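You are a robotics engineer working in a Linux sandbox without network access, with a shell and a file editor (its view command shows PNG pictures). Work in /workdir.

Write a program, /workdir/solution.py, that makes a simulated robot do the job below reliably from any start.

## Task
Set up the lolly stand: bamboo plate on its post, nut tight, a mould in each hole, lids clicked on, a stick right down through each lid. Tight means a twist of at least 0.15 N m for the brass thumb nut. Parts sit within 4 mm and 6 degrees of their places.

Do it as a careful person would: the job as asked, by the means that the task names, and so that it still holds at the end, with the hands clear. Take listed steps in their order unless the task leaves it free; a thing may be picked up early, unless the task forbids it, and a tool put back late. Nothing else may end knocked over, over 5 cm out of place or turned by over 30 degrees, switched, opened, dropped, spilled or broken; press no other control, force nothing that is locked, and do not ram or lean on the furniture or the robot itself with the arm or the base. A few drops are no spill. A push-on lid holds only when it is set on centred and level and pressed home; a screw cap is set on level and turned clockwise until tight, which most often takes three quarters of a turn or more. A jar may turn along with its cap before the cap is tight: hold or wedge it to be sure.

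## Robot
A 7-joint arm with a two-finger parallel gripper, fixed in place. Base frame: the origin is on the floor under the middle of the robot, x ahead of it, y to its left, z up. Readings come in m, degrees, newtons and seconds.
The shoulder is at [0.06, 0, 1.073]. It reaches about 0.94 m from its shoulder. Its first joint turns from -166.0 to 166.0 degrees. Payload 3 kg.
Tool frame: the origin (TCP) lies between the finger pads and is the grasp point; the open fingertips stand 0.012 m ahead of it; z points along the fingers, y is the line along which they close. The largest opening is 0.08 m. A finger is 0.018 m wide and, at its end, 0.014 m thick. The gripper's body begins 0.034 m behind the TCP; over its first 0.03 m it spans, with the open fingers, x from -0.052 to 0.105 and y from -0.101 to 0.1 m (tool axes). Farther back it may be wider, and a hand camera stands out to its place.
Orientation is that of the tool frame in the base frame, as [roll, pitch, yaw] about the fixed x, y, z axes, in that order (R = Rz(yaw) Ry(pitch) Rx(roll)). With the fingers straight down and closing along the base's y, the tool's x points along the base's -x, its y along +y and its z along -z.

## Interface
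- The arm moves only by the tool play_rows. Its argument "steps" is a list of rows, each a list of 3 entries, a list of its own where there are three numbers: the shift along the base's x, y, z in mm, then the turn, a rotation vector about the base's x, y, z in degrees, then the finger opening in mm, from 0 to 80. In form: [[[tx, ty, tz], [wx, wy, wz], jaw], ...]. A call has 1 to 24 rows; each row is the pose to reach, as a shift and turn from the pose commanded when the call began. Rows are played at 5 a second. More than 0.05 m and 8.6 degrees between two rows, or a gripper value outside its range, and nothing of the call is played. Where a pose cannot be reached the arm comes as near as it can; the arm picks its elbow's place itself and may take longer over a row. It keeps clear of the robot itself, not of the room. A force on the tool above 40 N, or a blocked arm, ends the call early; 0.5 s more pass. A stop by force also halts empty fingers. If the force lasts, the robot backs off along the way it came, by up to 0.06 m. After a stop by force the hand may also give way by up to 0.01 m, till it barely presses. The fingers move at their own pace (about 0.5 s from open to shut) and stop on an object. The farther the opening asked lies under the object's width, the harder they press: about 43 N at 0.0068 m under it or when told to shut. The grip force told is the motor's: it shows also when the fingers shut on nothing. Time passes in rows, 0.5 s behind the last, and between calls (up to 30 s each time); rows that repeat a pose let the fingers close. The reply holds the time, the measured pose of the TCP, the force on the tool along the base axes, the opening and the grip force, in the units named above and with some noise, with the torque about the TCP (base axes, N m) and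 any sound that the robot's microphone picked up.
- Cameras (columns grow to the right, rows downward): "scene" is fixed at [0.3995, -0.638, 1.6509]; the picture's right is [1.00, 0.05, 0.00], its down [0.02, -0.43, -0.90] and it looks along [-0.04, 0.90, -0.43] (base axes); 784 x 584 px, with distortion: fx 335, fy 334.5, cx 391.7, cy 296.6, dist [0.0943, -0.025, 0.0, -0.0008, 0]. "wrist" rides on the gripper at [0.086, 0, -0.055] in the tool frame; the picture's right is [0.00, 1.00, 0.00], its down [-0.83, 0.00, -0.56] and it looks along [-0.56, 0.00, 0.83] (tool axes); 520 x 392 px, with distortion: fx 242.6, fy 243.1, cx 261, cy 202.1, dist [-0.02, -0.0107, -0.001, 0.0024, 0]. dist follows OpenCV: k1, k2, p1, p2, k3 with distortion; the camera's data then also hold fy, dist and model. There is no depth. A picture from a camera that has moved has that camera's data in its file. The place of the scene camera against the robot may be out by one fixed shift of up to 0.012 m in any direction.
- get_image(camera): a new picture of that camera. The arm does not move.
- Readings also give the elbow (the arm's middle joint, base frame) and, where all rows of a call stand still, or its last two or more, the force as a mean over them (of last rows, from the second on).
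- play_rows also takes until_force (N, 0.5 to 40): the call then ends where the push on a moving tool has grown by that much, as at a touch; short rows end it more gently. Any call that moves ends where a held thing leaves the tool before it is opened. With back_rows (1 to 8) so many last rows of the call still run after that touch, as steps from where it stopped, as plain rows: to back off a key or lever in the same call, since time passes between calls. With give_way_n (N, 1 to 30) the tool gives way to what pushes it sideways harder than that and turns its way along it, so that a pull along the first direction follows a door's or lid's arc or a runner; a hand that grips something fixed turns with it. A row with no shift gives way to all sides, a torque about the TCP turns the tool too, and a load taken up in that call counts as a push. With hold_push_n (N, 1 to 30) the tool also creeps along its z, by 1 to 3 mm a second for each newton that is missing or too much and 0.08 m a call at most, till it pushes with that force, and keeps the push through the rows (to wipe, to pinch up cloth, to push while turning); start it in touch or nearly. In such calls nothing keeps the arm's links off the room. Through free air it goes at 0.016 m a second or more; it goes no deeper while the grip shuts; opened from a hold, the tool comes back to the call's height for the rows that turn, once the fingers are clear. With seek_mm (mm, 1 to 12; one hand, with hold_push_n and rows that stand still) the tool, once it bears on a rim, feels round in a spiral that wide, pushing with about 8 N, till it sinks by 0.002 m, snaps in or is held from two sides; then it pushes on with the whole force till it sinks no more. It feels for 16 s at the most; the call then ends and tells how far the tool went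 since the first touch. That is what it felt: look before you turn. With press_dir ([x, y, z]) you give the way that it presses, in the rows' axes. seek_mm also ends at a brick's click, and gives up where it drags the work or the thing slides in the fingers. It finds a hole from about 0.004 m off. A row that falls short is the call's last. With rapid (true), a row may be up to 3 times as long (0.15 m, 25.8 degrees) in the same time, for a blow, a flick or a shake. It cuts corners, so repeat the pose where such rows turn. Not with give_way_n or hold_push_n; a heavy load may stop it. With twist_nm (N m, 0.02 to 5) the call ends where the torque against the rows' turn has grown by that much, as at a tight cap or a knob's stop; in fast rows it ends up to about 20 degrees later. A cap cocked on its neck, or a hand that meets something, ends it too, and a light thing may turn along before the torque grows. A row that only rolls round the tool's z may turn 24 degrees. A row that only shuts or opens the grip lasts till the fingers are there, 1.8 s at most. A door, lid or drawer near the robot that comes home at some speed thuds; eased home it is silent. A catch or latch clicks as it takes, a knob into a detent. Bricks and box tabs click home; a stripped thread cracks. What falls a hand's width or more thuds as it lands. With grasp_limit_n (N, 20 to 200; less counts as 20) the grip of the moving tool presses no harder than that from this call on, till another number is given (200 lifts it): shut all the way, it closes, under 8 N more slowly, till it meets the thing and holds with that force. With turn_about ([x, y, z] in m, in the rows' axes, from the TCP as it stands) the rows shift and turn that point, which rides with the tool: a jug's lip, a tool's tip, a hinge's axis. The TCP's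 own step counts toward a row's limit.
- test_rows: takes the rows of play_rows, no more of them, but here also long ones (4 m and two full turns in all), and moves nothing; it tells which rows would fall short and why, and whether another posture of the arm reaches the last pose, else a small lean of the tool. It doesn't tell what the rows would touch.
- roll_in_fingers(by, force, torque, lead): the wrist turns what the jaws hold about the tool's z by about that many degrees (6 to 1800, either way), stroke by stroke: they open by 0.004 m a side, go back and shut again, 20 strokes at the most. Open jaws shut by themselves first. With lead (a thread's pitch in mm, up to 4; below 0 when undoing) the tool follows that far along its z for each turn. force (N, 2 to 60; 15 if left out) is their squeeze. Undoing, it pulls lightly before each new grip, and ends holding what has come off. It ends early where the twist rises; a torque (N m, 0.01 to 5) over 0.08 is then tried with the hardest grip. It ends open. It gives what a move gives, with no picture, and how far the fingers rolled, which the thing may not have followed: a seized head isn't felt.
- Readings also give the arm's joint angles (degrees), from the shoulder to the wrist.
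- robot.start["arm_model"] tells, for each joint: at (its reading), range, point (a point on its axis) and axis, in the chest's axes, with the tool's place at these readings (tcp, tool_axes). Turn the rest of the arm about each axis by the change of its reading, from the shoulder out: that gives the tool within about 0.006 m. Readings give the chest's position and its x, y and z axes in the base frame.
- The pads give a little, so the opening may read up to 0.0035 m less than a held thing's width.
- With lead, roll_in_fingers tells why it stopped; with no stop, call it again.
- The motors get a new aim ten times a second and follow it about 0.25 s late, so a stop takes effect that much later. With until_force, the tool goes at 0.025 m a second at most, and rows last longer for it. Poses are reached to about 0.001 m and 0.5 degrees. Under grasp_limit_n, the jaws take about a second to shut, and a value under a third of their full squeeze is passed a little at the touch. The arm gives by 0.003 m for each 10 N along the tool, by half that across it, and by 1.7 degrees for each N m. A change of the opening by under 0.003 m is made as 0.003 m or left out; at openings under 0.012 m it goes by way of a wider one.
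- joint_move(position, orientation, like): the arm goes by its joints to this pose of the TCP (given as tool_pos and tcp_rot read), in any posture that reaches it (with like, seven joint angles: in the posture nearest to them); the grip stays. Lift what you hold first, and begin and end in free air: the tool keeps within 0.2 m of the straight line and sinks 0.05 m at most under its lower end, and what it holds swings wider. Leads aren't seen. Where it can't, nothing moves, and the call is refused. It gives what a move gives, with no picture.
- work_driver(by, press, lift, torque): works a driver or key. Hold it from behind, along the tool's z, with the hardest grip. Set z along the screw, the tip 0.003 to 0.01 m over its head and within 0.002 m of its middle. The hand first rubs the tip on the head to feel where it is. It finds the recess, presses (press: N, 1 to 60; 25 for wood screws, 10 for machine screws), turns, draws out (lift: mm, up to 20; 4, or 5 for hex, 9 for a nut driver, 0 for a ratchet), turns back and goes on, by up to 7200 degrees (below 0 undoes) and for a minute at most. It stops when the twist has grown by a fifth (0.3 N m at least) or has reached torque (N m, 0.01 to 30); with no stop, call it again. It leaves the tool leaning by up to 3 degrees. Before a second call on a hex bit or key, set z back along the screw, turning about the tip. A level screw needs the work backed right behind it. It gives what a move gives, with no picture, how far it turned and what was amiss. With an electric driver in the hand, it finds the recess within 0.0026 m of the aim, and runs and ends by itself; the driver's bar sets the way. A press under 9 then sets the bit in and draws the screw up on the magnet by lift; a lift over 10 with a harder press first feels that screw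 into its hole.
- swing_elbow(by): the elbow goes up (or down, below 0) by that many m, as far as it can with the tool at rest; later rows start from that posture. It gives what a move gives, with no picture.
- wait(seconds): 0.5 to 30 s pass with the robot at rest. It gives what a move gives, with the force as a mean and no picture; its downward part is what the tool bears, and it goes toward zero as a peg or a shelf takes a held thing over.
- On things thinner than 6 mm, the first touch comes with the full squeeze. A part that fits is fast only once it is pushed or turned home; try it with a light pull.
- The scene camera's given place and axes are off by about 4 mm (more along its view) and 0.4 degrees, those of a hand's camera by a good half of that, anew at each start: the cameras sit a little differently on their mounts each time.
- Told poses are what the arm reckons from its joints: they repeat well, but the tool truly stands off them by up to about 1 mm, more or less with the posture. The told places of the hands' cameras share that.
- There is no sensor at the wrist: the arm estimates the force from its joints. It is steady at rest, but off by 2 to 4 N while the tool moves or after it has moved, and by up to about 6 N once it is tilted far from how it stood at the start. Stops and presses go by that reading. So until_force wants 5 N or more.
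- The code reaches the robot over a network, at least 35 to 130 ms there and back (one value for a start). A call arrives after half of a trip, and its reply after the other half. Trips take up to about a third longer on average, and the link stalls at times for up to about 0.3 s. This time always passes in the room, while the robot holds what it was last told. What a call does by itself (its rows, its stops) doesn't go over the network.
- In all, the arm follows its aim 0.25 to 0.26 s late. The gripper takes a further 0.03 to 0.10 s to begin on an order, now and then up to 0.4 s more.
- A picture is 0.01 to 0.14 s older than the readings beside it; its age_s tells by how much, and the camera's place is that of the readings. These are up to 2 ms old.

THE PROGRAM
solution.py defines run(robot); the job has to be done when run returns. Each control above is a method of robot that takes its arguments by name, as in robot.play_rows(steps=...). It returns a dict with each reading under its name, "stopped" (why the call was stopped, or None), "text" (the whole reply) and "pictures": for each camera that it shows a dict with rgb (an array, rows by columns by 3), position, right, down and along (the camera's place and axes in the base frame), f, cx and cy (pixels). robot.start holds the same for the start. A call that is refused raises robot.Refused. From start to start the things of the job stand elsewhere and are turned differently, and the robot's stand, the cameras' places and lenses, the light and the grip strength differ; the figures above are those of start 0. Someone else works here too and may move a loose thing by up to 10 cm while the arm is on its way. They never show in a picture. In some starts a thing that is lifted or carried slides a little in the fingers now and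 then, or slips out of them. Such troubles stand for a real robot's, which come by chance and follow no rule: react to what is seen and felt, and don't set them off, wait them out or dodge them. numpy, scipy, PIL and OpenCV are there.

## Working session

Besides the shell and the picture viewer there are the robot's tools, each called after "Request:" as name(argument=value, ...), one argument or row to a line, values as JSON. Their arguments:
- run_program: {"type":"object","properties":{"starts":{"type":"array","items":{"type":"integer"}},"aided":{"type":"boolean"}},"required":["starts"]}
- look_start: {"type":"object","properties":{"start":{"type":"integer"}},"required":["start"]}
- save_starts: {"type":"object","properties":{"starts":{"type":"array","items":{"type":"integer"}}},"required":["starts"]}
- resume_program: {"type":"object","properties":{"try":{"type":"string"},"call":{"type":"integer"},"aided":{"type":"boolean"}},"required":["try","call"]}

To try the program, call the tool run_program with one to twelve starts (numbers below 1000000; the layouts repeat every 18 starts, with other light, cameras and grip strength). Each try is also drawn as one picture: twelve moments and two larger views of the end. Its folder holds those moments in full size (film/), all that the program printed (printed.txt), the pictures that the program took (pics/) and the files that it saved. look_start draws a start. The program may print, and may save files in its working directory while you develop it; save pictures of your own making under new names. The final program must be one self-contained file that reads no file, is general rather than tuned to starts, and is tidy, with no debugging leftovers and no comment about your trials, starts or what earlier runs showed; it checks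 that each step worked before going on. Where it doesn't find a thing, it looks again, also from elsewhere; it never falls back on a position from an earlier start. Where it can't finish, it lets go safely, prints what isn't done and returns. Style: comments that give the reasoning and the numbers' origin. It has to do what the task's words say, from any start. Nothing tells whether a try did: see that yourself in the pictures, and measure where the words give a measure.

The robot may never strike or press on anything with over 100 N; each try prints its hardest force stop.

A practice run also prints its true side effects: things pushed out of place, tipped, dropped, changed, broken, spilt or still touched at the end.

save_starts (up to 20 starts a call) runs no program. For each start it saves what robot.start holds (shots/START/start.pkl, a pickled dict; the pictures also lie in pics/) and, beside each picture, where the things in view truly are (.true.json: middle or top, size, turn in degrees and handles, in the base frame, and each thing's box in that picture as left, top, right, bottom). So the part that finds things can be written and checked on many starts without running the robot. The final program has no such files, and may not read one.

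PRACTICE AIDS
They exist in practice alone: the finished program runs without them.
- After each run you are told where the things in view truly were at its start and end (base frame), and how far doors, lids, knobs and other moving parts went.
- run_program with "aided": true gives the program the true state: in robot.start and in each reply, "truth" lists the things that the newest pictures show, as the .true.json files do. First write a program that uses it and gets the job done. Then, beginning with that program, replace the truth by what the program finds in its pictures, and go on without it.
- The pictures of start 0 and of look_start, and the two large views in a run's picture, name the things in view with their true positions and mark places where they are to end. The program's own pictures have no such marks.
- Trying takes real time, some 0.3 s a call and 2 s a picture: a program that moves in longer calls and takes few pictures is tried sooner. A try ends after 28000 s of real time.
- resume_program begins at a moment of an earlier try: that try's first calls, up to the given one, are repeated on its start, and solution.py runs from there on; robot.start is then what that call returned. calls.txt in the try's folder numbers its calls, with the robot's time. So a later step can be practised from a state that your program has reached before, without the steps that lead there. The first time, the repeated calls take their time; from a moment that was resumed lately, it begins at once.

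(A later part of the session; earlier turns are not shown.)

```bash
cd /workdir && ls && wc -l src/*.py && cat src/a_base.py src/b_arm.py
```

```text
build.py
cal0.npy
dev.py
ds.py
lg.sh
lq.sh
ls_starts.py
m.py
meas.py
meas2.py
mech.py
mont.py
o0.txt
o1.txt
pics
rep.sh
runs
shots
show.py
slides.py
solution.py
src
src_013
start0
starts.txt
t1.py
t10.py
t11.py
t12.py
t13.py
t14.py
t15.py
t16.py
t17.py
t18.py
t19.py
t2.py
t20.py
t21.py
t22.py
t23.py
t24.py
t3.py
t4.py
t5.py
t6.py
t7.py
t8.py
t9.py
v
   140 src/a_base.py
   210 src/b_arm.py
    99 src/c_view.py
   116 src/d_things.py
   165 src/e_fit.py
   251 src/f_find.py
    89 src/g_bench.py
   147 src/g_plan.py
   228 src/h_hand.py
   369 src/h_job.py
    34 src/x_drop.py
    14 src/x_env.py
    72 src/x_log.py
    13 src/x_nut.py
    15 src/x_reach.py
    18 src/x_survey.py
   130 src/x_truthjob.py
  2110 total
"""Sets up the lolly stand: plate, nut, four moulds, four lids, four sticks.

All measuring is done with the wrist camera, whose mounting is first calibrated on the
plate. Every part goes through the same cycle: look, plan a grasp that also suits the
placing, look again from close by, grip, measure the part in the hand, measure its place,
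lower it by feel, and check the result. A cycle that fails begins again with a fresh look.

Lengths are in metres and angles in degrees unless a name says otherwise.
"""
from contextlib import suppress
from dataclasses import dataclass, replace
from functools import cached_property, lru_cache
from itertools import product, takewhile

import cv2
import numpy as np
from scipy import ndimage
from scipy.spatial import cKDTree
from scipy.spatial.transform import Rotation

# ---------------------------------------------------------------------------- the kit
# Measured sizes of the parts. A part's frame has its origin in the middle of its foot,
# z up its axis and x along its length (plate, stand), slot (lid) or width (stick).
WORKTOP = 0.900                          # standard height of a kitchen worktop
BASE = (0.244, 0.072, 0.010)             # the stand's dark foot
POST_WIDTH, SHOULDER, STUD_TOP = 0.022, 0.046, 0.067
PLATE = (0.240, 0.054, 0.008)
HOLES, HOLE_RADIUS = (-0.093, -0.042, 0.042, 0.093), 0.0182
NUT_RADIUS, NUT_HEIGHT = 0.0135, 0.015
PITCH, THREAD = 0.001, 0.006             # M6, and the length over which the nut runs on it
MOULD_RADIUS, MOULD_HEIGHT, MOULD_FLOOR = 0.0175, 0.078, 0.004
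LID_RADIUS, LID_HEIGHT, LID_OVERLAP = 0.021, 0.022, 0.008
STICK = (0.010, 0.003, 0.125)
RACK, RACK_FLOOR, RACK_SLOTS = (0.139, 0.027, 0.027), 0.004, (-0.054, -0.018, 0.018, 0.054)
GLASS_RADIUS, GLASS_HEIGHT = 0.036, 0.109                # a tumbler, to be kept clear of

# Height of each part's foot over the stand's foot, once it is home.
SEAT = {"plate": SHOULDER, "nut": SHOULDER + PLATE[2], "mould": BASE[2],
        "lid": BASE[2] + MOULD_HEIGHT - LID_OVERLAP, "stick": BASE[2] + MOULD_FLOOR}
GRIP_WIDTH = {"plate": PLATE[1], "nut": 2 * NUT_RADIUS, "mould": 2 * MOULD_RADIUS,
              "lid": 2 * LID_RADIUS, "stick": STICK[1]}
ROUND = ("nut", "mould", "lid")
UP = np.array([0.0, 0.0, 1.0])


class Setback(Exception):
    """A step did not work; it may be tried again after a fresh look."""


# ---------------------------------------------------------------------------- geometry
def turn(vector):
    """Rotation matrix of a rotation vector in degrees."""
    return cv2.Rodrigues(np.radians(np.asarray(vector, float)))[0]


def turn_vector(matrix):
    return Rotation.from_matrix(matrix).as_rotvec(degrees=True)


def turn_between(a, b):
    """The least rotation that takes the unit vector a to b."""
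    axis = np.cross(a, b)
    return turn(unit(axis) * np.degrees(np.arctan2(np.linalg.norm(axis), np.dot(a, b))))


def unit(v):
    return v / np.maximum(np.linalg.norm(v, axis=-1, keepdims=True), 1e-12)


def wrap(angle, period=360.0):
    return (angle + period / 2) % period - period / 2


def bearing(v):
    return np.degrees(np.arctan2(v[1], v[0]))


def apart(a, b):
    """Distance of two points as seen from above."""
    return np.hypot(a[0] - b[0], a[1] - b[1])


@dataclass(eq=False)
class Pose:
    p: np.ndarray
    R: np.ndarray

    def __matmul__(self, other):
        return Pose(self.p + self.R @ other.p, self.R @ other.R)

    def __call__(self, points):
        return np.asarray(points) @ self.R.T + self.p

    def inverse(self):
        return Pose(-self.R.T @ self.p, self.R.T)

    def shifted(self, by):
        return Pose(self.p + by, self.R)

    def raised(self, by):
        return self.shifted(by * UP)

    def is_near(self, other, distance, angle):
        return (np.linalg.norm(self.p - other.p) < distance
                and np.trace(self.R @ other.R.T) > 1 + 2 * np.cos(np.radians(angle)))

    @property
    def yaw(self):
        return bearing(self.R[:, 0])

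    @property
    def lean(self):
        return np.degrees(np.arccos(np.clip(self.R[2, 2], -1, 1)))


def upright(x=0.0, y=0.0, z=0.0, yaw=0.0):
    return Pose(np.array([x, y, z], float), turn([0, 0, yaw]))


def hand_axes(heading, tilt=0.0):
    """Fingers down, the camera facing along heading; a positive tilt raises the camera."""
    return turn([0, 0, heading]) @ turn([0, 180 + tilt, 0])


def circle(radius, z, count=36):
    a = np.arange(count) * 2 * np.pi / count
    return np.c_[radius * np.cos(a), radius * np.sin(a), np.full(count, z)]


def box(x, y, z, step=np.inf):
    """Points on a box with these ranges, at most step apart (its corners by default)."""
    axes = [np.linspace(lo, hi, 2 + int(abs(hi - lo) / step)) for lo, hi in (x, y, z)]
    points = np.stack(np.meshgrid(*axes), -1).reshape(-1, 3)
    return points[((points == points.min(0)) | (points == points.max(0))).any(1)]


def slab(size):
    return box((-size[0] / 2, size[0] / 2), (-size[1] / 2, size[1] / 2), (0, size[2]))


# ---------------------------------------------------------------------------- the arm
class Arm:
    """Absolute moves on top of play_rows, whose rows count from the commanded pose."""

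    ROW_SHIFT, ROW_TURN, ROW_ROLL = 0.045, 8.0, 22.0        # a little inside the row limits
    MAX_ROWS = 22               # so a call turns by under 180 degrees, where vectors wrap
    REACH_MARGIN = 0.008        # at full stretch the elbow may lock the wrong way

    def __init__(self, robot):
        self.robot = robot
        self.reading = robot.start
        self.aim = self.pose
        self.jaw = min(0.08, self.opening)
        self.sounds = ""
        self.barred = []        # slanting poses that the wrist has failed to reach
        model = robot.start["arm_model"]
        points, tcp = np.array(model["point"]), np.array(model["tcp"])
        self.shoulder = points[1] + robot.start["chest position"]
        self.stretch = sum(np.linalg.norm(points[3] - points[i]) for i in (1, 5))
        self.hand_length = np.dot(tcp - points[5], model["axis"][6])
        self.wrist_offset = np.linalg.norm(np.cross(tcp - points[5], model["axis"][6]))
        self.roll_range = model["range"][6]

    @property
    def pose(self):
        axes = Rotation.from_euler("xyz", self.reading["tcp_rot"], degrees=True).as_matrix()
        return Pose(np.array(self.reading["tool_pos"]), axes)

    @property
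    def opening(self):
        return self.reading["opening"]

    def note(self, reading, aim):
        """Takes in the reply to a move towards aim. Returns why it stopped early, or None."""
        self.reading = reading
        self.aim = self.pose if reading["stopped"] else aim
        self.sounds += "".join(s for s in reading["text"].splitlines() if s.startswith("heard"))
        return reading["stopped"]

    def wrist(self, pose):
        """The wrist's centre: it lies beside the tool's axis, on the shoulder's side."""
        z = pose.R[:, 2]
        behind = pose.p - self.hand_length * z
        out = behind - self.shoulder
        return behind - self.wrist_offset * unit(out - z * np.dot(out, z))

    def spare_reach(self, pose):
        return self.stretch - np.linalg.norm(self.wrist(pose) - self.shoulder)

    def split(self, pose):
        """A pose's heading, wound the way the last joint allows, and its lean as a vector.

        With the fingers down that joint reads the bearing of the tool less its heading.
        """
        lean = turn_between(-UP, pose.R[:, 2])
        heading = bearing(-(lean.T @ pose.R)[:, 0])
        middle = bearing(pose.p - self.shoulder) - np.mean(self.roll_range)
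        return middle + wrap(heading - middle), turn([0, 0, -heading]) @ turn_vector(lean)

    def spare_roll(self, pose):
        """How far the last joint would stand from its nearer limit."""
        inward = pose.R.T @ (self.wrist(pose) - pose.p)
        low, high = self.roll_range
        return (high - low) / 2 - abs(wrap(-bearing(inward) - (low + high) / 2))

    def reaches(self, pose):
        return (self.spare_reach(pose) > self.REACH_MARGIN and self.spare_roll(pose) > 12
                and not any(pose.is_near(other, 0.12, 25) for other in self.barred))

    def drawn_in(self, pose):
        """The pose, moved level towards the shoulder till the arm can stretch to it."""
        while self.spare_reach(pose) < self.REACH_MARGIN / 2:
            pose = pose.shifted(0.001 * unit((self.shoulder - pose.p) * [1, 1, 0]))
        return pose

    def between(self, start, end, step):
        """Rows on the straight line from start to end, turning the way the wrist can."""
        (h0, lean0), (h1, lean1) = self.split(start), self.split(end)
        angle = np.hypot(h1 - h0, np.linalg.norm(lean1 - lean0))
        count = 1 + int(max(np.linalg.norm(end.p - start.p) / step, angle / self.ROW_TURN))
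        while True:
            poses = [Pose(start.p + t * (end.p - start.p),
                          turn([0, 0, h0 + t * (h1 - h0)]) @ turn(lean0 + t * (lean1 - lean0))
                          @ hand_axes(0)) for t in np.linspace(0, 1, count + 1)]
            if all(np.linalg.norm(turn_vector(b.R @ a.R.T)) <= self.ROW_TURN
                   for a, b in zip(poses, poses[1:])):
                return poses[1:]
            count += 1

    def rows(self, poses):
        return [[(1000 * (q.p - self.aim.p)).tolist(), turn_vector(q.R @ self.aim.R.T).tolist(),
                 1000 * self.jaw] for q in poses]

    def play(self, poses, **options):
        """Plays poses as rows. Returns why the arm stopped early, or None."""
        for first in range(0, len(poses), self.MAX_ROWS):
            part = poses[first:first + self.MAX_ROWS]
            stopped = self.note(self.robot.play_rows(steps=self.rows(part), **options), part[-1])
            if stopped:
                return stopped
            if "hold_push_n" not in options and np.linalg.norm(self.pose.p - self.aim.p) > 0.006:
                self.aim = self.pose        # a row fell short, and that ended the call
                self.barred += [pose for pose in poses[-1:] if pose.lean < 155]
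                raise Setback("the arm fell short of its aim")
        return None

    def move(self, *stations, step=ROW_SHIFT):
        """Moves through free air and makes sure that the tool arrived."""
        for _ in range(3):
            poses = []
            for start, end in zip((self.aim,) + stations, stations):
                poses += self.between(start, end, step) + [end]     # a repeat keeps corners sharp
            stopped = self.play([self.drawn_in(pose) for pose in poses])
            if stopped:
                raise Setback(f"a move ended early ({stopped})")
            miss = self.pose.p - self.aim.p
            if np.linalg.norm(miss) < 0.0015:
                self.aim = self.aim.shifted(0.3 * miss)     # keeps small errors from adding up
                return
            self.aim, stations = self.pose, stations[-1:]
        raise Setback("the arm does not settle on its aim")

    def roll(self, angle, step=ROW_ROLL, **options):
        """Turns the tool clockwise about its own axis. Returns why it stopped early, or None."""
        count = int(np.ceil(abs(angle) / step))
        for first in range(0, count, self.MAX_ROWS):
            turns = np.outer(1 + np.arange(min(count - first, self.MAX_ROWS)),
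                             self.aim.R[:, 2] * angle / count)
            rows = [[[0, 0, 0], vector.tolist(), 1000 * self.jaw] for vector in turns]
            stopped = self.note(self.robot.play_rows(steps=rows, **options),
                                Pose(self.aim.p, turn(turns[-1]) @ self.aim.R))
            if stopped:
                return stopped
        return None

    def untwist(self):
        """With the upper arm upright, joints one and three can wind up against each other."""
        angles, pose = list(self.reading["joint angles"]), self.pose
        if abs(angles[2]) > 50:
            angles[0], angles[2], angles[4] = bearing(pose.p - self.shoulder), 0, 0
            angles[6] = angles[0] - self.split(pose)[0]
            with suppress(self.robot.Refused):
                self.note(self.robot.joint_move(
                    position=self.reading["tool_pos"], orientation=self.reading["tcp_rot"],
                    like=[float(angle) for angle in angles]), pose)

    def feel(self, end, force=6.0, step=0.003):
        """Moves straight to end, or till the push has grown by force. True at a touch."""
        start = self.aim
        stopped = self.play(self.between(start, end, step), until_force=force)
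        if stopped:
            # After a touch the commanded pose lies on the line, as far as the tool got.
            way = unit(end.p - start.p)
            self.aim = Pose(start.p + way * np.dot(self.pose.p - start.p, way), end.R)
        return bool(stopped)

    def set_jaw(self, opening):
        self.jaw = float(np.clip(opening, 0, 0.08))
        self.play([self.aim] * 3)       # the fingers may begin up to 0.5 s late


# ---------------------------------------------------------------------------- clearance
@dataclass(eq=False)
class Block:
    """An upright obstacle: a rectangle of these half sizes, grown by radius, up to top."""
    pose: Pose
    top: float
    radius: float = 0.0
    half: tuple = (0.0, 0.0)

    def distance(self, points):
        flat = np.abs((points - self.pose.p) @ self.pose.R[:, :2]) - self.half
        side = np.linalg.norm(np.maximum(flat, 0), axis=1) - self.radius
        over = points[:, 2] - self.top
        return np.where((side > 0) & (over > 0), np.hypot(side, over), np.maximum(side, over))


def finger(opening, side, step=np.inf):
    """A finger in the tool frame: 14 mm thick at its end, twice that at its root."""
    points = box((-0.0095, 0.0095), (0, 0.014), (-0.034, 0.012), step)
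    points[:, 1] = side * (opening / 2 + points[:, 1] * (1 + (0.012 - points[:, 2]) / 0.046))
    return points


@lru_cache(maxsize=None)
def hand_points(opening):
    """The hand's surface in the tool frame, after its data sheet and its look."""
    return np.vstack([
        finger(opening, 1, 0.006), finger(opening, -1, 0.006),
        box((-0.023, 0.023), (-0.102, 0.102), (-0.060, -0.034), 0.010),     # body, lower part
        box((-0.033, 0.033), (-0.104, 0.104), (-0.130, -0.060), 0.016),     # body, upper part
        box((0.033, 0.096), (-0.020, 0.020), (-0.095, -0.049), 0.012),      # camera and strut
        box((0.096, 0.112), (-0.020, 0.020), (-0.095, -0.065), 0.012),      # camera's back
        box((-0.055, -0.033), (-0.030, 0.030), (-0.100, -0.048), 0.012),    # box at the back
        box((-0.050, 0.050), (-0.080, 0.080), (-0.260, -0.130), 0.030)])    # last link


WRIST_POINTS = 0.07 * unit(box((-1, 1), (-1, 1), (-1, 1), 0.6))     # a ball round its centre


def clearance(points, blocks):
    """Least distance of the points from the blocks; what is over 0.03 m is all the same."""
    least = 0.03
    for block in blocks:
        low = points[points[:, 2] < block.top + max(least, 0)]
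        if len(low):
            least = min(least, block.distance(low).min())
    return least
```

```bash
cd /workdir && cat src/c_view.py src/d_things.py src/e_fit.py
```

```text
# ---------------------------------------------------------------------------- pictures
# Colour differences that are zero on grey, so that shadows and steel leave no edge in them,
# each with the slope per pixel below which an edge counts as grain.
TINTS = {
    "straw": (lambda r, g, b: np.maximum(np.minimum(1.3 * g - 0.3 * r, r) - b, 0), 0.010),
    "brown": (lambda r, g, b: np.maximum(r - b, 0), 0.012),
    "brass": (lambda r, g, b: np.minimum(g, r) - 1.5 * b, 0.015),
    "teal": (lambda r, g, b: np.maximum(g - r, 0), 0.010),
    "dark": (lambda r, g, b: 1 - (r + g + b) / 3, 0.012),
}


def sample(image, pixels, how=cv2.INTER_LINEAR):
    """The image's values at these places; zero outside of it."""
    places = pixels.reshape(-1, pixels.shape[-2], 2).astype(np.float32)
    return cv2.remap(image, places, None, how).reshape(pixels.shape[:-1] + image.shape[2:])


def slopes(image, blur):
    smooth = cv2.GaussianBlur(image, (0, 0), blur)
    return np.dstack([cv2.Scharr(smooth, -1, 1, 0), cv2.Scharr(smooth, -1, 0, 1)]) / 32


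class Eye:
    """The wrist camera's true place against the told one; all its pictures share it."""
    mount = upright()


class View:
    """One wrist picture with the hand's pose, its opening and what it holds."""

    def __init__(self, eye, picture, hand, opening, held=None):
        self.eye, self.hand, self.opening, self.held = eye, hand, opening, held
        self.rgb = self.balanced(np.asarray(picture["rgb"], np.float32))
        axes = np.c_[picture["right"], picture["down"], picture["along"]]
        self.told = Pose(np.array(picture["position"]), Rotation.from_matrix(axes).as_matrix())
        self.focal = np.array([picture["f"], picture.get("fy", picture["f"])])
        self.centre = np.array([picture["cx"], picture["cy"]])
        self.distortion = np.array(picture.get("dist", np.zeros(5)), float)
        self.tints, self.edges = {}, {}

    @staticmethod
    def balanced(rgb):
        """Makes the pale worktop grey; a well exposed one (level 190) then has the value 1."""
        pixels = cv2.blur(rgb, (5, 5))[::4, ::4].reshape(-1, 3)
        low, high = pixels.min(1), pixels.max(1)
        pale = pixels[(low > 0.68 * high) & (high < 250)
                      & (low >= min(110, np.percentile(low, 80)))]
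        white = np.median(pale, axis=0) if len(pale) else np.ones(3, np.float32)
        return rgb * (white.mean() / white / 190)

    def tint(self, name):
        if name not in self.tints:
            self.tints[name] = TINTS[name][0](*np.moveaxis(self.rgb, 2, 0))
        return self.tints[name]

    def slope(self, name):
        if name not in self.edges:
            self.edges[name] = slopes(self.tint(name), 0.7)
        return self.edges[name]

    @property
    def camera(self):
        return self.told @ self.eye.mount

    def project(self, points):
        camera = self.camera
        local = (points - camera.p) @ camera.R
        x, y = np.moveaxis(local[..., :2] / np.maximum(local[..., 2:], 0.005), -1, 0)
        # The lens formula folds back far outside the picture, so it is frozen there.
        u, v = np.clip(x, -1.3, 1.3), np.clip(y, -1.3, 1.3)
        k1, k2, p1, p2, k3 = self.distortion
        r = u * u + v * v
        scale = 1 + r * (k1 + r * (k2 + r * k3))
        return self.centre + self.focal * np.stack(
            [x * scale + 2 * p1 * u * v + p2 * (r + 2 * u * u),
             y * scale + 2 * p2 * u * v + p1 * (r + 2 * v * v)], -1)

    def masked(self, mask, bodies):
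        """The mask without the convex bodies and a margin of three pixels round them."""
        mask = mask.copy()
        for body in bodies:
            cv2.fillConvexPoly(mask, cv2.convexHull(np.int32(self.project(body).round())), 0)
        return cv2.erode(mask, np.ones((7, 7)), borderType=cv2.BORDER_CONSTANT, borderValue=0)

    @cached_property
    def past_hand(self):
        """One where the hand is not in the way. Its body may show in the lowest tenth."""
        mask = np.ones(self.rgb.shape[:2], np.float32)
        mask[int(0.9 * len(mask)):] = 0
        return self.masked(mask, [self.hand(finger(self.opening, side)) for side in (1, -1)])

    @cached_property
    def past_load(self):
        """One where neither the hand nor what it holds is in the way."""
        if self.held is None:
            return self.past_hand
        pose = self.hand @ self.held.pose
        return self.masked(self.past_hand, [pose(c.points) for c in self.held.shape.solids])
# ---------------------------------------------------------------------------- the things
@dataclass(eq=False)
class Contour:
    """A convex outline. Inside there is more of the tint (sign 1), less (-1) or either (0).

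    It is that of a "solid", of a flat mark on the "top" or "bottom", or the upper edge of an
    "outer" or "inner" wall, which is sharp only where the wall faces away from the camera.
    """
    points: np.ndarray
    tint: str
    sign: int = 1
    role: str = "solid"


@dataclass(eq=False)
class Shape:
    contours: list
    height: float
    blocks: list            # (top, radius, half sizes) of the room it takes when upright
    count: int = 1

    @property
    def solids(self):
        return [c for c in self.contours if c.role in ("solid", "outer")]

    @cached_property
    def points(self):
        return np.vstack([c.points for c in self.contours])


def lathed(*profile):
    return np.vstack([circle(radius, z) for radius, z in profile])


def face(length, width, z):
    return np.array([[x * length / 2, y * width / 2, z] for x in (-1, 1) for y in (-1, 1)])


def block_of(size):
    return size[2], 0.0, (size[0] / 2, size[1] / 2)


# The outlines are those that the camera sees, with the parts' rounded edges taken off.
SHAPES = {
    "stand": Shape([Contour(np.vstack([face(*BASE[:2], z) for z in (0.003, 0.0087)]), "dark")],
                   STUD_TOP, [block_of(BASE), block_of((POST_WIDTH, POST_WIDTH, SHOULDER)),
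                              (STUD_TOP, 0.006)]),
    "plate": Shape([Contour(face(*PLATE), "straw", 1, "outer")]
                   + [Contour(circle(HOLE_RADIUS, PLATE[2]) + [x, 0, 0], "straw", -1, "inner")
                      for x in HOLES], PLATE[2], [block_of(PLATE)]),
    "nut": Shape([Contour(lathed((0.0131, 0.005), (0.0131, 0.0135), (0.0115, NUT_HEIGHT)), "brass"),
                  Contour(lathed((0.0105, 0), (0.0105, 0.005)), "brass"),
                  Contour(circle(0.0033, 0), "dark", 1, "bottom"),
                  Contour(circle(0.0033, NUT_HEIGHT), "dark", 1, "top")],
                 NUT_HEIGHT, [(NUT_HEIGHT, NUT_RADIUS)]),
    "mould": Shape([Contour(lathed((0.0138, 0), (0.0172, 0.027), (0.0174, 0.0774)), "dark", 0),
                    Contour(circle(0.0153, 0.0785), "dark", 1, "top")],
                   MOULD_HEIGHT, [(MOULD_HEIGHT, MOULD_RADIUS)], 4),
    "lid": Shape([Contour(lathed((0.0203, 0), (0.0203, 0.012)), "teal"),
                  Contour(lathed((0.010, 0.012), (0.0096, LID_HEIGHT)), "teal"),
                  Contour(circle(0.0178, 0), "dark", 1, "bottom"),
                  Contour(face(0.0146, 0.0074, 0.0225), "dark", 0, "top")],
                 LID_HEIGHT, [(0.013, LID_RADIUS), (LID_HEIGHT, 0.010)], 4),
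    "stick": Shape([Contour(np.vstack([face(width, STICK[1], z) for width, z in (
        (0.005, 0), (STICK[0], 0.004), (STICK[0], STICK[2] - 0.004), (0.005, STICK[2]))]),
        "straw")], STICK[2], [block_of(STICK)], 4),
    "rack": Shape([Contour(slab(RACK), "brown")], RACK[2], [block_of(RACK)]),
    "glass": Shape([Contour(circle(GLASS_RADIUS, GLASS_HEIGHT), "dark", 0, "top")],
                   GLASS_HEIGHT, [(GLASS_HEIGHT, GLASS_RADIUS)], 4),      # all likely ones count
}


@dataclass(eq=False)
class Thing:
    kind: str
    pose: Pose
    support: float = 0.0        # the share of its outline that was last found in the pictures

    @property
    def shape(self):
        return SHAPES[self.kind]

    @property
    def middle(self):
        return self.pose(UP * self.shape.height / 2)

    @property
    def fallen(self):
        return self.pose.lean > 6

    @property
    def elevation(self):
        return self.pose(self.shape.points)[:, 2].min() - WORKTOP

    @property
    def astray(self):
        """Whether it is anything but upright on the worktop or in the rack."""
        return self.fallen or self.pose.p[2] > WORKTOP + RACK_FLOOR + 0.001

    @property
    def reversed(self):
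        """The thing in the same place, but end for end."""
        return replace(self, pose=self.pose @ Pose(self.shape.height * UP, turn([0, 180, 0])))

    def is_same(self, other):
        return (other is not None and other.kind == self.kind
                and np.linalg.norm(other.middle - self.middle) < 0.008)

    @property
    def blocks(self):
        if not self.fallen:
            return [Block(self.pose, self.pose.p[2] + top, *size) for top, *size in self.shape.blocks]
        # A thing that leans or lies is covered by a row of posts along its axis.
        radius = np.linalg.norm(self.shape.points[:, :2], axis=1).max()
        spine = self.pose(np.outer(np.linspace(0, self.shape.height, 12), UP))
        return [Block(upright(*p), p[2] + radius, radius) for p in spine]
# ---------------------------------------------------------------------------- measuring
def polygon_points(flat, points, spacing, most=120):
    """Evenly spaced points on the hull of flat, as blends of points, with their way along it."""
    order = cv2.convexHull(np.float32(flat), returnPoints=False).ravel()
    after = np.roll(order, -1)
    lengths = np.linalg.norm(flat[after] - flat[order], axis=1)
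    ends = np.cumsum(lengths)
    count = int(np.clip(ends[-1] / spacing, 8, most))
    at = (np.arange(count) + 0.5) * ends[-1] / count
    side = np.searchsorted(ends, at)
    way = points[after[side]] - points[order[side]]
    left = (ends[side] - at) / np.maximum(lengths[side], 1e-9)
    return points[after[side]] - left[:, None] * way, unit(way)


def agreement(slope, normals, contour):
    """From 1, for a clear edge of the contour's kind across these normals, down to -1."""
    power = (slope ** 2).sum(-1)
    along = (slope * normals).sum(-1)
    total = power + TINTS[contour.tint][1] ** 2
    if contour.sign:
        return -contour.sign * (along / np.sqrt(total)) ** 3
    return (2 * along ** 2 - power) / total


class Trace:
    """The visible points of one contour of a thing in one view."""

    def __init__(self, view, thing, contour, blocks, mask):
        self.view, self.contour = view, contour
        pose = thing.pose
        points, way = polygon_points(view.project(pose(contour.points)), contour.points, 2.5)
        world = pose(points)
        pixels = view.project(world)
        along = unit(view.project(pose(points + 1e-4 * way)) - pixels)
        normals = np.c_[along[:, 1], -along[:, 0]]
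        sight = unit(view.camera.p - world)
        seen = sample(mask, pixels) > 0.99
        if contour.role == "solid":
            for other in thing.shape.solids:
                if other is not contour:
                    hull = cv2.convexHull(np.float32(view.project(pose(other.points))))
                    seen &= [cv2.pointPolygonTest(hull, tuple(p), True) < -0.5 for p in pixels]
        else:
            seen &= sight @ pose.R[:, 2] * (-1 if contour.role == "bottom" else 1) > 0.2
            facing = (np.cross(pose.R[:, 2], way @ pose.R.T) * sight).sum(1)
            seen &= {"outer": facing < 0.02, "inner": facing > -0.02}.get(contour.role, True)
        rays = world[:, None] + sight[:, None] * np.arange(0.004, 0.16, 0.004)[:, None]
        for block in blocks:
            if block.top > world[:, 2].min() + 0.002 and apart(block.pose.p, pose.p) < 0.25:
                inside = block.distance(rays.reshape(-1, 3)) < 0.0015
                seen &= ~inside.reshape(len(rays), -1).any(1) | (world[:, 2] > block.top - 0.002)
        self.points, self.pixels, self.normals = points[seen], pixels[seen], normals[seen]

    def slopes_at(self, offsets):
        places = self.pixels + offsets[:, None, None] * self.normals
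        return sample(self.view.slope(self.contour.tint), places, cv2.INTER_CUBIC)

    def score(self, shifts):
        """How well the picture agrees with the trace, shifted as a whole by each of these."""
        slope = sample(self.view.slope(self.contour.tint), self.pixels + shifts[:, None])
        return agreement(slope, self.normals, self.contour).sum(1)

    def confirmed(self):
        near = self.slopes_at(np.array([-0.7, 0.0, 0.7]))
        return agreement(near, self.normals, self.contour).max(0) > 0.6

    def edges(self, reach):
        """The clearest edge within reach pixels of each point: its place and its weight."""
        offsets = np.arange(-reach - 1, reach + 1.1, 0.5)
        slope = self.slopes_at(offsets)
        rise = (slope * self.normals).sum(-1)
        rise = -self.contour.sign * rise if self.contour.sign else np.abs(rise)
        peak = (rise[2:-2] >= rise[1:-3]) & (rise[2:-2] > rise[3:-1])
        near = np.exp(-(offsets[2:-2, None] / reach) ** 2)
        best = 2 + np.argmax(peak * near * np.maximum(rise[2:-2], 0), axis=0)
        each = np.arange(len(best))
        before, top, after = (rise[best + k, each] for k in (-2, 0, 2))
        vertex = np.clip((after - before) / np.maximum(4 * top - 2 * (before + after), 1e-6), -1, 1)
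        weight = agreement(slope[best, each], self.normals, self.contour) * peak[best - 2, each]
        return self.pixels + (offsets[best] + vertex)[:, None] * self.normals, np.maximum(weight, 0)


def traces_of(thing, view, blocks=(), in_hand=False):
    mask = view.past_hand if in_hand else view.past_load
    found = [Trace(view, thing, contour, blocks, mask) for contour in thing.shape.contours]
    return [trace for trace in found if len(trace.points)]


def support(thing, views, blocks=(), in_hand=False, presumed=0.0):
    """The share of the thing's visible outline that the pictures show."""
    hits = [hit for view in views for trace in traces_of(thing, view, blocks, in_hand)
            for hit in trace.confirmed()]
    return (sum(hits) + 10 * presumed) / (len(hits) + 10)       # a few points prove nothing


def snugness(thing, views, blocks):
    """Like support, but an edge counts half if it is 0.7 pixels off: it tells like shapes apart."""
    scores = [0.0] * 10
    for trace in (trace for view in views for trace in traces_of(thing, view, blocks)):
        pixels, weights = trace.edges(2.5)
        scores += list(weights / (1 + (np.linalg.norm(pixels - trace.pixels, axis=1) / 0.7) ** 2))
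    return np.mean(scores)


def freedom(shift, spin=(0, 0, 0), axes=np.eye(3)):
    """The motions that a fit may use, one a row: as far as expected along and about the axes."""
    rows = np.diag(np.r_[shift, spin]) @ np.kron(np.eye(2), axes.T)
    return rows[rows.any(1)]


def moved(pose, motion, pivot):
    spin = turn(motion[3:])
    return Pose(pivot + motion[:3] + spin @ (pose.p - pivot), spin @ pose.R)


def least_misfit(misfit, weights, start, tolerance):
    """Gauss-Newton with Cauchy weights. The unknowns are in units of what was expected."""
    q = start
    for _ in range(3):
        now = misfit(q)
        change = np.array([(misfit(q + 0.01 * step) - now) / 0.01 for step in np.eye(len(q))])
        weighted = change * weights / (1 + (now / tolerance) ** 2)
        q = q - np.linalg.solve(weighted @ change.T + np.eye(len(q)), weighted @ now + q)
    return q


def fit(thing, views, motions, blocks=(), search=10, in_hand=False, eye=None):
    """The thing, moved till its outlines lie on the edges in the pictures.

    It may be up to search pixels off at first. With eye, the camera's mounting is fitted too.
    """
    if thing.kind in ROUND and (thing.kind != "lid" or thing.fallen):     # its spin does not show
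        spin = np.r_[0, 0, 0, thing.pose.R[:, 2]]
        motions = motions - np.outer(motions @ spin, spin)
    mounting = freedom([0.003, 0.003, 0.006], [0.3] * 3) if eye else np.zeros((0, 6))
    mount = eye.mount if eye else None

    def placed(q):
        if eye:
            eye.mount = moved(mount, q[len(motions):] @ mounting, mount.p)
        return Thing(thing.kind, moved(thing.pose, q[:len(motions)] @ motions, thing.middle))

    def misfit(q):
        pose = placed(q).pose
        return np.concatenate([((t.view.project(pose(t.points)) - pixels) * t.normals).sum(1)
                               for t, pixels, _ in matches])

    q = np.zeros(len(motions) + len(mounting))
    shifts = np.mgrid[-search:search + 1, -search:search + 1].reshape(2, -1).T
    for reach in (None, 4.0, 2.5, 1.5):
        matches = []
        for view in views:
            traces = traces_of(placed(q), view, blocks, in_hand)
            if reach:
                matches += [(t, *t.edges(reach)) for t in traces]
            elif traces:
                near = 1 - 0.15 * np.linalg.norm(shifts, axis=1) / max(search, 1)
                best = shifts[np.argmax(near * sum(t.score(shifts) for t in traces))]
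                matches += [(t, t.pixels + best, np.ones(len(t.pixels))) for t in traces]
        if not matches:
            return Thing(thing.kind, thing.pose)
        q = least_misfit(misfit, np.concatenate([m[2] for m in matches]), q, (reach or 12) / 3)
    result = placed(q)
    return replace(result, support=support(result, views, blocks, in_hand))
```

```bash
cd /workdir && cat src/f_find.py src/g_bench.py
```

```text
# ---------------------------------------------------------------------------- finding
ON_WORKTOP = freedom([0.004, 0.004, 0], [0, 0, 4])
IN_RACK = freedom([0.003, 0.003, 0], [1, 1, 0])         # a slot keeps a stick's height and yaw
ANYHOW = freedom([0.004, 0.004, 0.004], [8, 8, 8])
FOUND = 0.5         # least support of a thing that is there: half of its outline


@dataclass(eq=False)
class Rest:
    """A way in which a thing rests on the worktop, and how it is searched for."""
    kind: str
    level: float            # height at which its outline is seen
    cell: float             # grid of the search
    yaws: range = range(1)
    outlines: int = 1       # so many of its contours lie at that level
    pitch: float = 0.0
    foot: float = 0.0       # height of its origin
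    tint: str = ""          # one that stands out from clutter better than that of its outline

    def pose(self, x, y, yaw):
        return upright(x, y, WORKTOP + self.foot, yaw) @ Pose(np.zeros(3), turn([0, self.pitch, 0]))


STANDING = {rest.kind: rest for rest in (
    Rest("stand", 0.006, 0.003, range(0, 180, 3)),
    Rest("plate", 0.006, 0.003, range(0, 180, 3), outlines=5),
    Rest("rack", 0.020, 0.003, range(0, 180, 5)),
    Rest("nut", 0.010, 0.0015, tint="straw"),
    Rest("lid", 0.007, 0.002),
    Rest("mould", MOULD_HEIGHT, 0.001, outlines=2),
    Rest("glass", GLASS_HEIGHT, 0.0012))}
ON_ITS_SIDE = Rest("mould", MOULD_RADIUS, 0.002, range(0, 360, 10), pitch=90, foot=MOULD_RADIUS)


class Chart:
    """A square grid over the worktop, onto which pictures are laid at a chosen height."""

    def __init__(self, centre, radius, cell):
        self.cell, self.size = cell, 8 * int(radius / cell / 4)
        self.corner = np.asarray(centre[:2]) - cell * self.size / 2

    def place(self, row, column):
        return self.corner + self.cell * np.stack([column, row], -1)

    def pixels(self, view, z):
        """Where each cell is in the picture; every eighth is projected, the rest blended."""
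        coarse = self.place(*np.mgrid[3.5:self.size:8, 3.5:self.size:8])
        pixels = view.project(np.dstack([coarse, np.full(coarse.shape[:2], z)]))
        return cv2.resize(np.float32(np.clip(pixels, -9000, 9000)), (self.size, self.size))

    def edge_field(self, views, contour, z):
        """The edges' directions summed over the views, and how many views see each cell.

        Where the sign is free the angle is doubled, so that opposite slopes add up.
        """
        field, seen = 0, 0
        for view in views:
            pixels = self.pixels(view, z)
            mask = cv2.erode(sample(view.past_load, pixels), np.ones((3, 3)))
            slope = slopes(sample(view.tint(contour.tint), pixels), 0.9).view(np.complex64)[..., 0]
            way = slope / np.sqrt(np.abs(slope) ** 2 + TINTS[contour.tint][1] ** 2)
            field, seen = field + mask * (way if contour.sign else way * way), seen + mask
        return field, seen

    def stencil(self, contour, axes):
        """What edge_field shows round a thing with these axes in the middle cell."""
        points = contour.points @ axes.T / self.cell * [1, 1, 0]
        points, way = polygon_points(points[:, :2], points, 0.5, 1000)
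        normals = way[:, 1] - 1j * way[:, 0]
        half = 1 + int(np.abs(points).max())
        stencil = np.zeros((2 * half + 1,) * 2, np.complex64)
        np.add.at(stencil, tuple(np.int32(points[:, 1::-1].round()).T + half),
                  -contour.sign * normals if contour.sign else normals ** 2)
        return stencil / len(points)


def guesses(rest, views, centre, radius, count):
    """The poses at which the thing's outline matches best."""
    def matched(image, stencil):
        return cv2.filter2D(image, -1, stencil, borderType=cv2.BORDER_CONSTANT)

    chart = Chart(centre, radius, rest.cell)
    contours = [replace(c, tint=rest.tint or c.tint)
                for c in SHAPES[rest.kind].contours[:rest.outlines]]
    fields = [chart.edge_field(views, c, WORKTOP + rest.level) for c in contours]
    best, best_yaw = np.zeros((2, chart.size, chart.size), np.float32)
    for yaw in rest.yaws:
        stencils = [chart.stencil(c, rest.pose(0, 0, yaw).R) for c in contours]
        score = sum(matched(field.real, s.real) + matched(field.imag, s.imag)
                    for (field, _), s in zip(fields, stencils))
        score /= matched(fields[0][1], np.abs(stencils[0])) + 1     # more views, more trust
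        best_yaw[score > best] = yaw
        best = np.maximum(best, score)
    peaks = np.argwhere((best == ndimage.maximum_filter(best, int(0.03 / rest.cell))) & (best > 0))
    peaks = sorted(map(tuple, peaks), key=lambda peak: -best[peak])[:count]
    return [rest.pose(*chart.place(*peak), best_yaw[peak]) for peak in peaks]


def slot_found(lid, views):
    """The lid, turned about its axis till its slot lies on the one in the pictures."""
    def score(turned):
        traces = [Trace(view, turned, slot, (), view.past_load) for view in views]
        return sum(trace.score(shifts).max() for trace in traces if len(trace.points))

    slot, shifts = lid.shape.contours[-1], np.mgrid[-1:2, -1:2].reshape(2, -1).T
    return max((replace(lid, pose=lid.pose @ upright(yaw=yaw)) for yaw in range(-90, 90, 10)),
               key=score)


def find(rest, views, centre, radius, blocks=()):
    """All that looks like a thing that stands in this way near centre."""
    search = 10 if rest.kind == "rack" else 3       # from one side its walls widen its outline
    things = [fit(Thing(rest.kind, pose), views, ON_WORKTOP, blocks, search)
              for pose in guesses(rest, views, centre, radius, 2 * SHAPES[rest.kind].count + 4)]
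    return [slot_found(t, views) if t.kind == "lid" else t for t in things if t.support > FOUND]


def plausible(things, blocks):
    """The things that are well supported and not inside of something else."""
    return [t for t in things if t.support > FOUND and t.elevation > -0.004
            and clearance(np.array([t.middle if t.fallen else t.pose(0.005 * UP)]), blocks) > 0]


def surest(things, count=1):
    """So many of the things, the best supported first, and none of them twice."""
    kept = []
    for thing in sorted(things, key=lambda t: -t.support):
        room = max(0.008, 0.7 * GRIP_WIDTH.get(thing.kind, 0.1))
        if all(np.linalg.norm(thing.middle - other.middle) > room for other in kept):
            kept.append(thing)
    return kept[:count]


# ---------------------------------------------------------------------------- dropped parts
def squared(thing, within):
    """The thing with its y axis level (a stick: x or y), and at a right angle if it nearly is."""
    axis, lean = thing.pose.R[:, 2], thing.pose.lean
    lean -= wrap(lean, 90) if abs(wrap(lean, 90)) < within else 0
    axes = turn([0, 0, bearing(axis)]) @ turn([0, lean, 0])
    roll = bearing(axes.T @ thing.pose.R[:, 0])
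    if lean % 180:
        roll = roll - wrap(roll, 90) if thing.kind == "stick" else 0
    axes = axes @ turn([0, 0, roll])
    return replace(thing, pose=Pose(thing.middle - axes[:, 2] * thing.shape.height / 2, axes))


def grounded(thing):
    return replace(thing, pose=thing.pose.raised(-thing.elevation))


def settled(thing, views, blocks):
    """The thing fitted in any attitude; if it all but rests on the worktop, it is taken to do so."""
    thing = fit(thing, views, ANYHOW, blocks, search=2)
    resting = grounded(squared(thing, 45))
    ends = np.outer([0, thing.shape.height], UP)
    if np.abs(thing.pose(ends) - resting.pose(ends))[:, 2].max() < 0.005:
        resting = fit(resting, views, ON_WORKTOP, blocks, search=2)
        if resting.support > thing.support - 0.1:
            return resting
    return squared(thing, 0)


def fit_stray(starts, views, blocks, search):
    """The best fit that follows from any of these starts, whichever way round."""
    def merit(thing):       # nothing sinks into the worktop
        return snugness(thing, views, blocks) + 30 * min(0, thing.elevation + 0.001)

    things = [max((fit(start, views, ANYHOW, blocks, search) for start in starts), key=merit)]
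    if things[0].kind in ROUND:
        things.append(fit(things[0].reversed, views, ANYHOW, blocks, search))
    return max((settled(thing, views, blocks) for thing in things), key=merit)


def marked_points(views, marks, centre, radius, blocks):
    """The free points in space that are marked in nearly all the views that see them."""
    chart, points = Chart(centre, radius, 0.002), []
    for z in WORKTOP + np.arange(0.002, SEAT["stick"] + STICK[2], 0.003):
        votes, seen = 0, 0
        for view, mark in zip(views, marks):
            pixels = chart.pixels(view, z)
            mask = sample(view.past_load, pixels)
            votes, seen = votes + mask * sample(np.clip(mark, 0, 1), pixels), seen + mask
        places = chart.place(*np.nonzero((votes > 1.5) & (votes > 0.7 * seen)))
        points.append(np.c_[places, np.full(len(places), z)])
    points = np.vstack(points)
    for block in blocks:
        points = points[block.distance(points) > 0.001]
    return points


def stray_discs(kind, views, centre, radius, blocks):
    """Lids or nuts anywhere: clumps of their colour, tried with the axis in 26 directions."""
    shape, found = SHAPES[kind], []
    marks = [view.tint(shape.contours[0].tint) / 0.06 - 1 for view in views]    # wood: under 0.06
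    points = marked_points(views, marks, centre, radius, blocks)
    attitudes = [turn([0, 0, bearing(v)]) @ turn([0, np.degrees(np.arccos(v[2])), 0])
                 for v in unit(box((-1, 1), (-1, 1), (-1, 1), 1.1))]
    while len(points) > 30 and len(found) < shape.count + 2:
        seeds = points[::1 + len(points) // 2000]
        crowds = cKDTree(points).query_ball_point(seeds, GRIP_WIDTH[kind] / 2, return_length=True)
        distance = np.linalg.norm(points - seeds[crowds.argmax()], axis=1)
        middle = points[distance < 0.7 * GRIP_WIDTH[kind]].mean(0)
        found.append(fit_stray([Thing(kind, Pose(middle - axes[:, 2] * shape.height / 2, axes))
                                for axes in attitudes], views, blocks, search=8))
        points = points[distance > 1.2 * GRIP_WIDTH[kind]]
    return found


def stray_moulds(kind, views, centre, radius, blocks):
    """Moulds that lie on the worktop or lean on something low."""
    return [fit_stray([Thing(kind, pose)], views, blocks, search=5)
            for pose in guesses(ON_ITS_SIDE, views, centre, radius, 20)]


def longest_line(points, random):
    """Which of the points lie on the stick-long line that they fill best (RANSAC)."""
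    best, filled = np.zeros(len(points), bool), 0
    for start in points[random.integers(len(points), size=300)]:
        offsets = points - start
        distance = np.linalg.norm(offsets, axis=1)
        partners = np.flatnonzero((distance > 0.04) & (distance < STICK[2]))
        if len(partners):
            partner = random.choice(partners)
            along = offsets @ unit(offsets[partner])
            near = ((distance ** 2 - along ** 2 < 0.004 ** 2)
                    & (np.abs(along - distance[partner] / 2) < STICK[2]))
            fill = np.minimum(np.unique(along[near] // 0.005, return_counts=True)[1], 8).sum()
            if fill > filled:
                best, filled = near, fill
    return best


def stray_sticks(kind, views, centre, radius, blocks):
    """Sticks that lie or lean: lines of narrow straw colour, of which either end may be hidden."""
    marks = [cv2.morphologyEx(cv2.GaussianBlur(view.tint("straw"), (0, 0), 1.0), cv2.MORPH_TOPHAT,
                              np.ones((15, 15))) / 0.04 - 1 for view in views]  # grain: under 0.04
    points = marked_points(views, marks, centre, radius, blocks)
    random, found = np.random.default_rng(0), []
    for _ in range(10):
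        line = points[longest_line(points, random)] if len(points) else points
        if len(line) < 20:
            break
        middle = line.mean(0)
        axis = np.linalg.svd(line - middle, full_matrices=False)[2][0]
        along, axes = (line - middle) @ axis, turn_between(UP, axis)
        found.append(fit_stray(
            [Thing(kind, Pose(middle + axis * foot, axes @ turn([0, 0, roll])))
             for foot in (along.min(), along.max() - STICK[2]) for roll in range(0, 180, 30)],
            views, blocks, search=4))
        points = points[np.linalg.norm(np.cross(points - middle, axis), axis=1) > 0.009]
    return [stick for stick in found if stick.fallen and stick.reversed.fallen]
# ---------------------------------------------------------------------------- the bench
class Bench:
    """What is known to stand where."""

    RADIUS = 0.48           # the work area: what an arm covers from one place

    def __init__(self):
        self.centre = None
        self.stand = None       # its pose; what is fitted moves along with it
        self.fitted = {}        # (kind, place along the stand): yaw on the stand
        self.loose = []         # everything else
        self.vacated = []       # places from which parts were taken, and which are thus free
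        self.first_views = None

    def seated(self, kind, x=0.0, yaw=None):
        yaw = self.fitted.get((kind, x), 0.0) if yaw is None else yaw
        return Thing(kind, self.stand @ upright(x, 0, SEAT.get(kind, 0.0), yaw))

    def all_loose(self, kind):
        return [thing for thing in self.loose if thing.kind == kind]

    def blocks_on(self, stand):
        """The room that the fitted parts would take with the stand in this pose."""
        return [block for kind, x in self.fitted
                for block in Thing(kind, stand @ upright(x, 0, SEAT[kind])).blocks]

    def blocks(self, but=None):
        built = [self.seated(*key) for key in [("stand", 0.0), *self.fitted] if self.stand]
        return [b for thing in built + self.loose if not thing.is_same(but) for b in thing.blocks]

    def forget(self, thing):
        self.loose = [other for other in self.loose if not other.is_same(thing)]

    def locate_stand(self, views):
        """Finds the stand by its dark foot, and keeps to the same end for its x axis."""
        known = [self.stand] if self.stand else []
        things = [fit(Thing("stand", pose), views, ON_WORKTOP, self.blocks_on(pose), search=5)
                  for pose in known + guesses(STANDING["stand"], views, self.centre, self.RADIUS, 4)]
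        best = surest(things)[0]
        if best.support < FOUND:
            raise Setback("the stand is not to be seen")
        swing = best.pose.yaw - self.stand.yaw if self.stand else 0
        self.stand = best.pose @ upright(yaw=wrap(swing, 180) - swing)

    def standing(self, kind, known, views):
        """All that may be an upright thing of this kind, where such were before or elsewhere."""
        blocks = self.blocks()
        if kind == "stick":     # hard to see from straight above, so little support is demanded
            slots = [Thing(kind, rack.pose @ upright(x, 0, RACK_FLOOR, 90))
                     for rack in self.all_loose("rack") for x in RACK_SLOTS]
            return [fit(slot, views, IN_RACK, blocks, search=4) for slot in slots]
        things = [fit(t, views, ON_WORKTOP, blocks, search=3) for t in known if not t.astray]
        return plausible(things + find(STANDING[kind], views, self.centre, self.RADIUS, blocks),
                         blocks)

    def strays(self, kind, known, views):
        """All that may be a fallen part of this kind. What the first views show is clutter."""
        blocks = self.blocks()
        things = [fit_stray([t], views, blocks, search=4) for t in known if t.astray]
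        if kind != "plate":
            search = {"mould": stray_moulds, "stick": stray_sticks}.get(kind, stray_discs)
            things += search(kind, views, self.centre, self.RADIUS, blocks)
        things = plausible(things, blocks)
        if kind == "stick":     # the strips beside the plate's holes look just like sticks
            plate = self.seated("plate").blocks
            things = [t for t in things if clearance(t.middle[None], plate) > 0.008]
        for x in HOLES if kind == "mould" else ():      # it may have dropped into a hole, askew
            if (kind, x) not in self.fitted:
                mould = self.seated(kind, x)
                leaning = [Thing(kind, moved(mould.pose, np.r_[0, 0, 0.002, lean], mould.middle))
                           for lean in circle(8, 0, 6)]
                things.append(fit_stray(leaning, views, blocks, search=3))
        return [t for t in things if t.astray and t.support > FOUND
                and support(t, self.first_views, blocks, presumed=0.5) < 0.6 * t.support]

    def update(self, views, held, needed):
        """Finds everything anew; parts of the needed kind also where they have fallen."""
        self.locate_stand(views)
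        before, self.loose = self.loose, []
        used = [kind for kind, _ in self.fitted] + ([held.kind] if held else [])
        for kind in ("plate", "rack", "lid", "nut", "mould", "stick", "glass"):
            wanted = SHAPES[kind].count - used.count(kind)
            if wanted:
                known = [thing for thing in before if thing.kind == kind]
                things = surest(self.standing(kind, known, views), wanted)
                if kind == needed and self.first_views:
                    things = surest(things + self.strays(kind, known, views), wanted + 2)
                self.loose += things
        self.first_views = self.first_views or views
```

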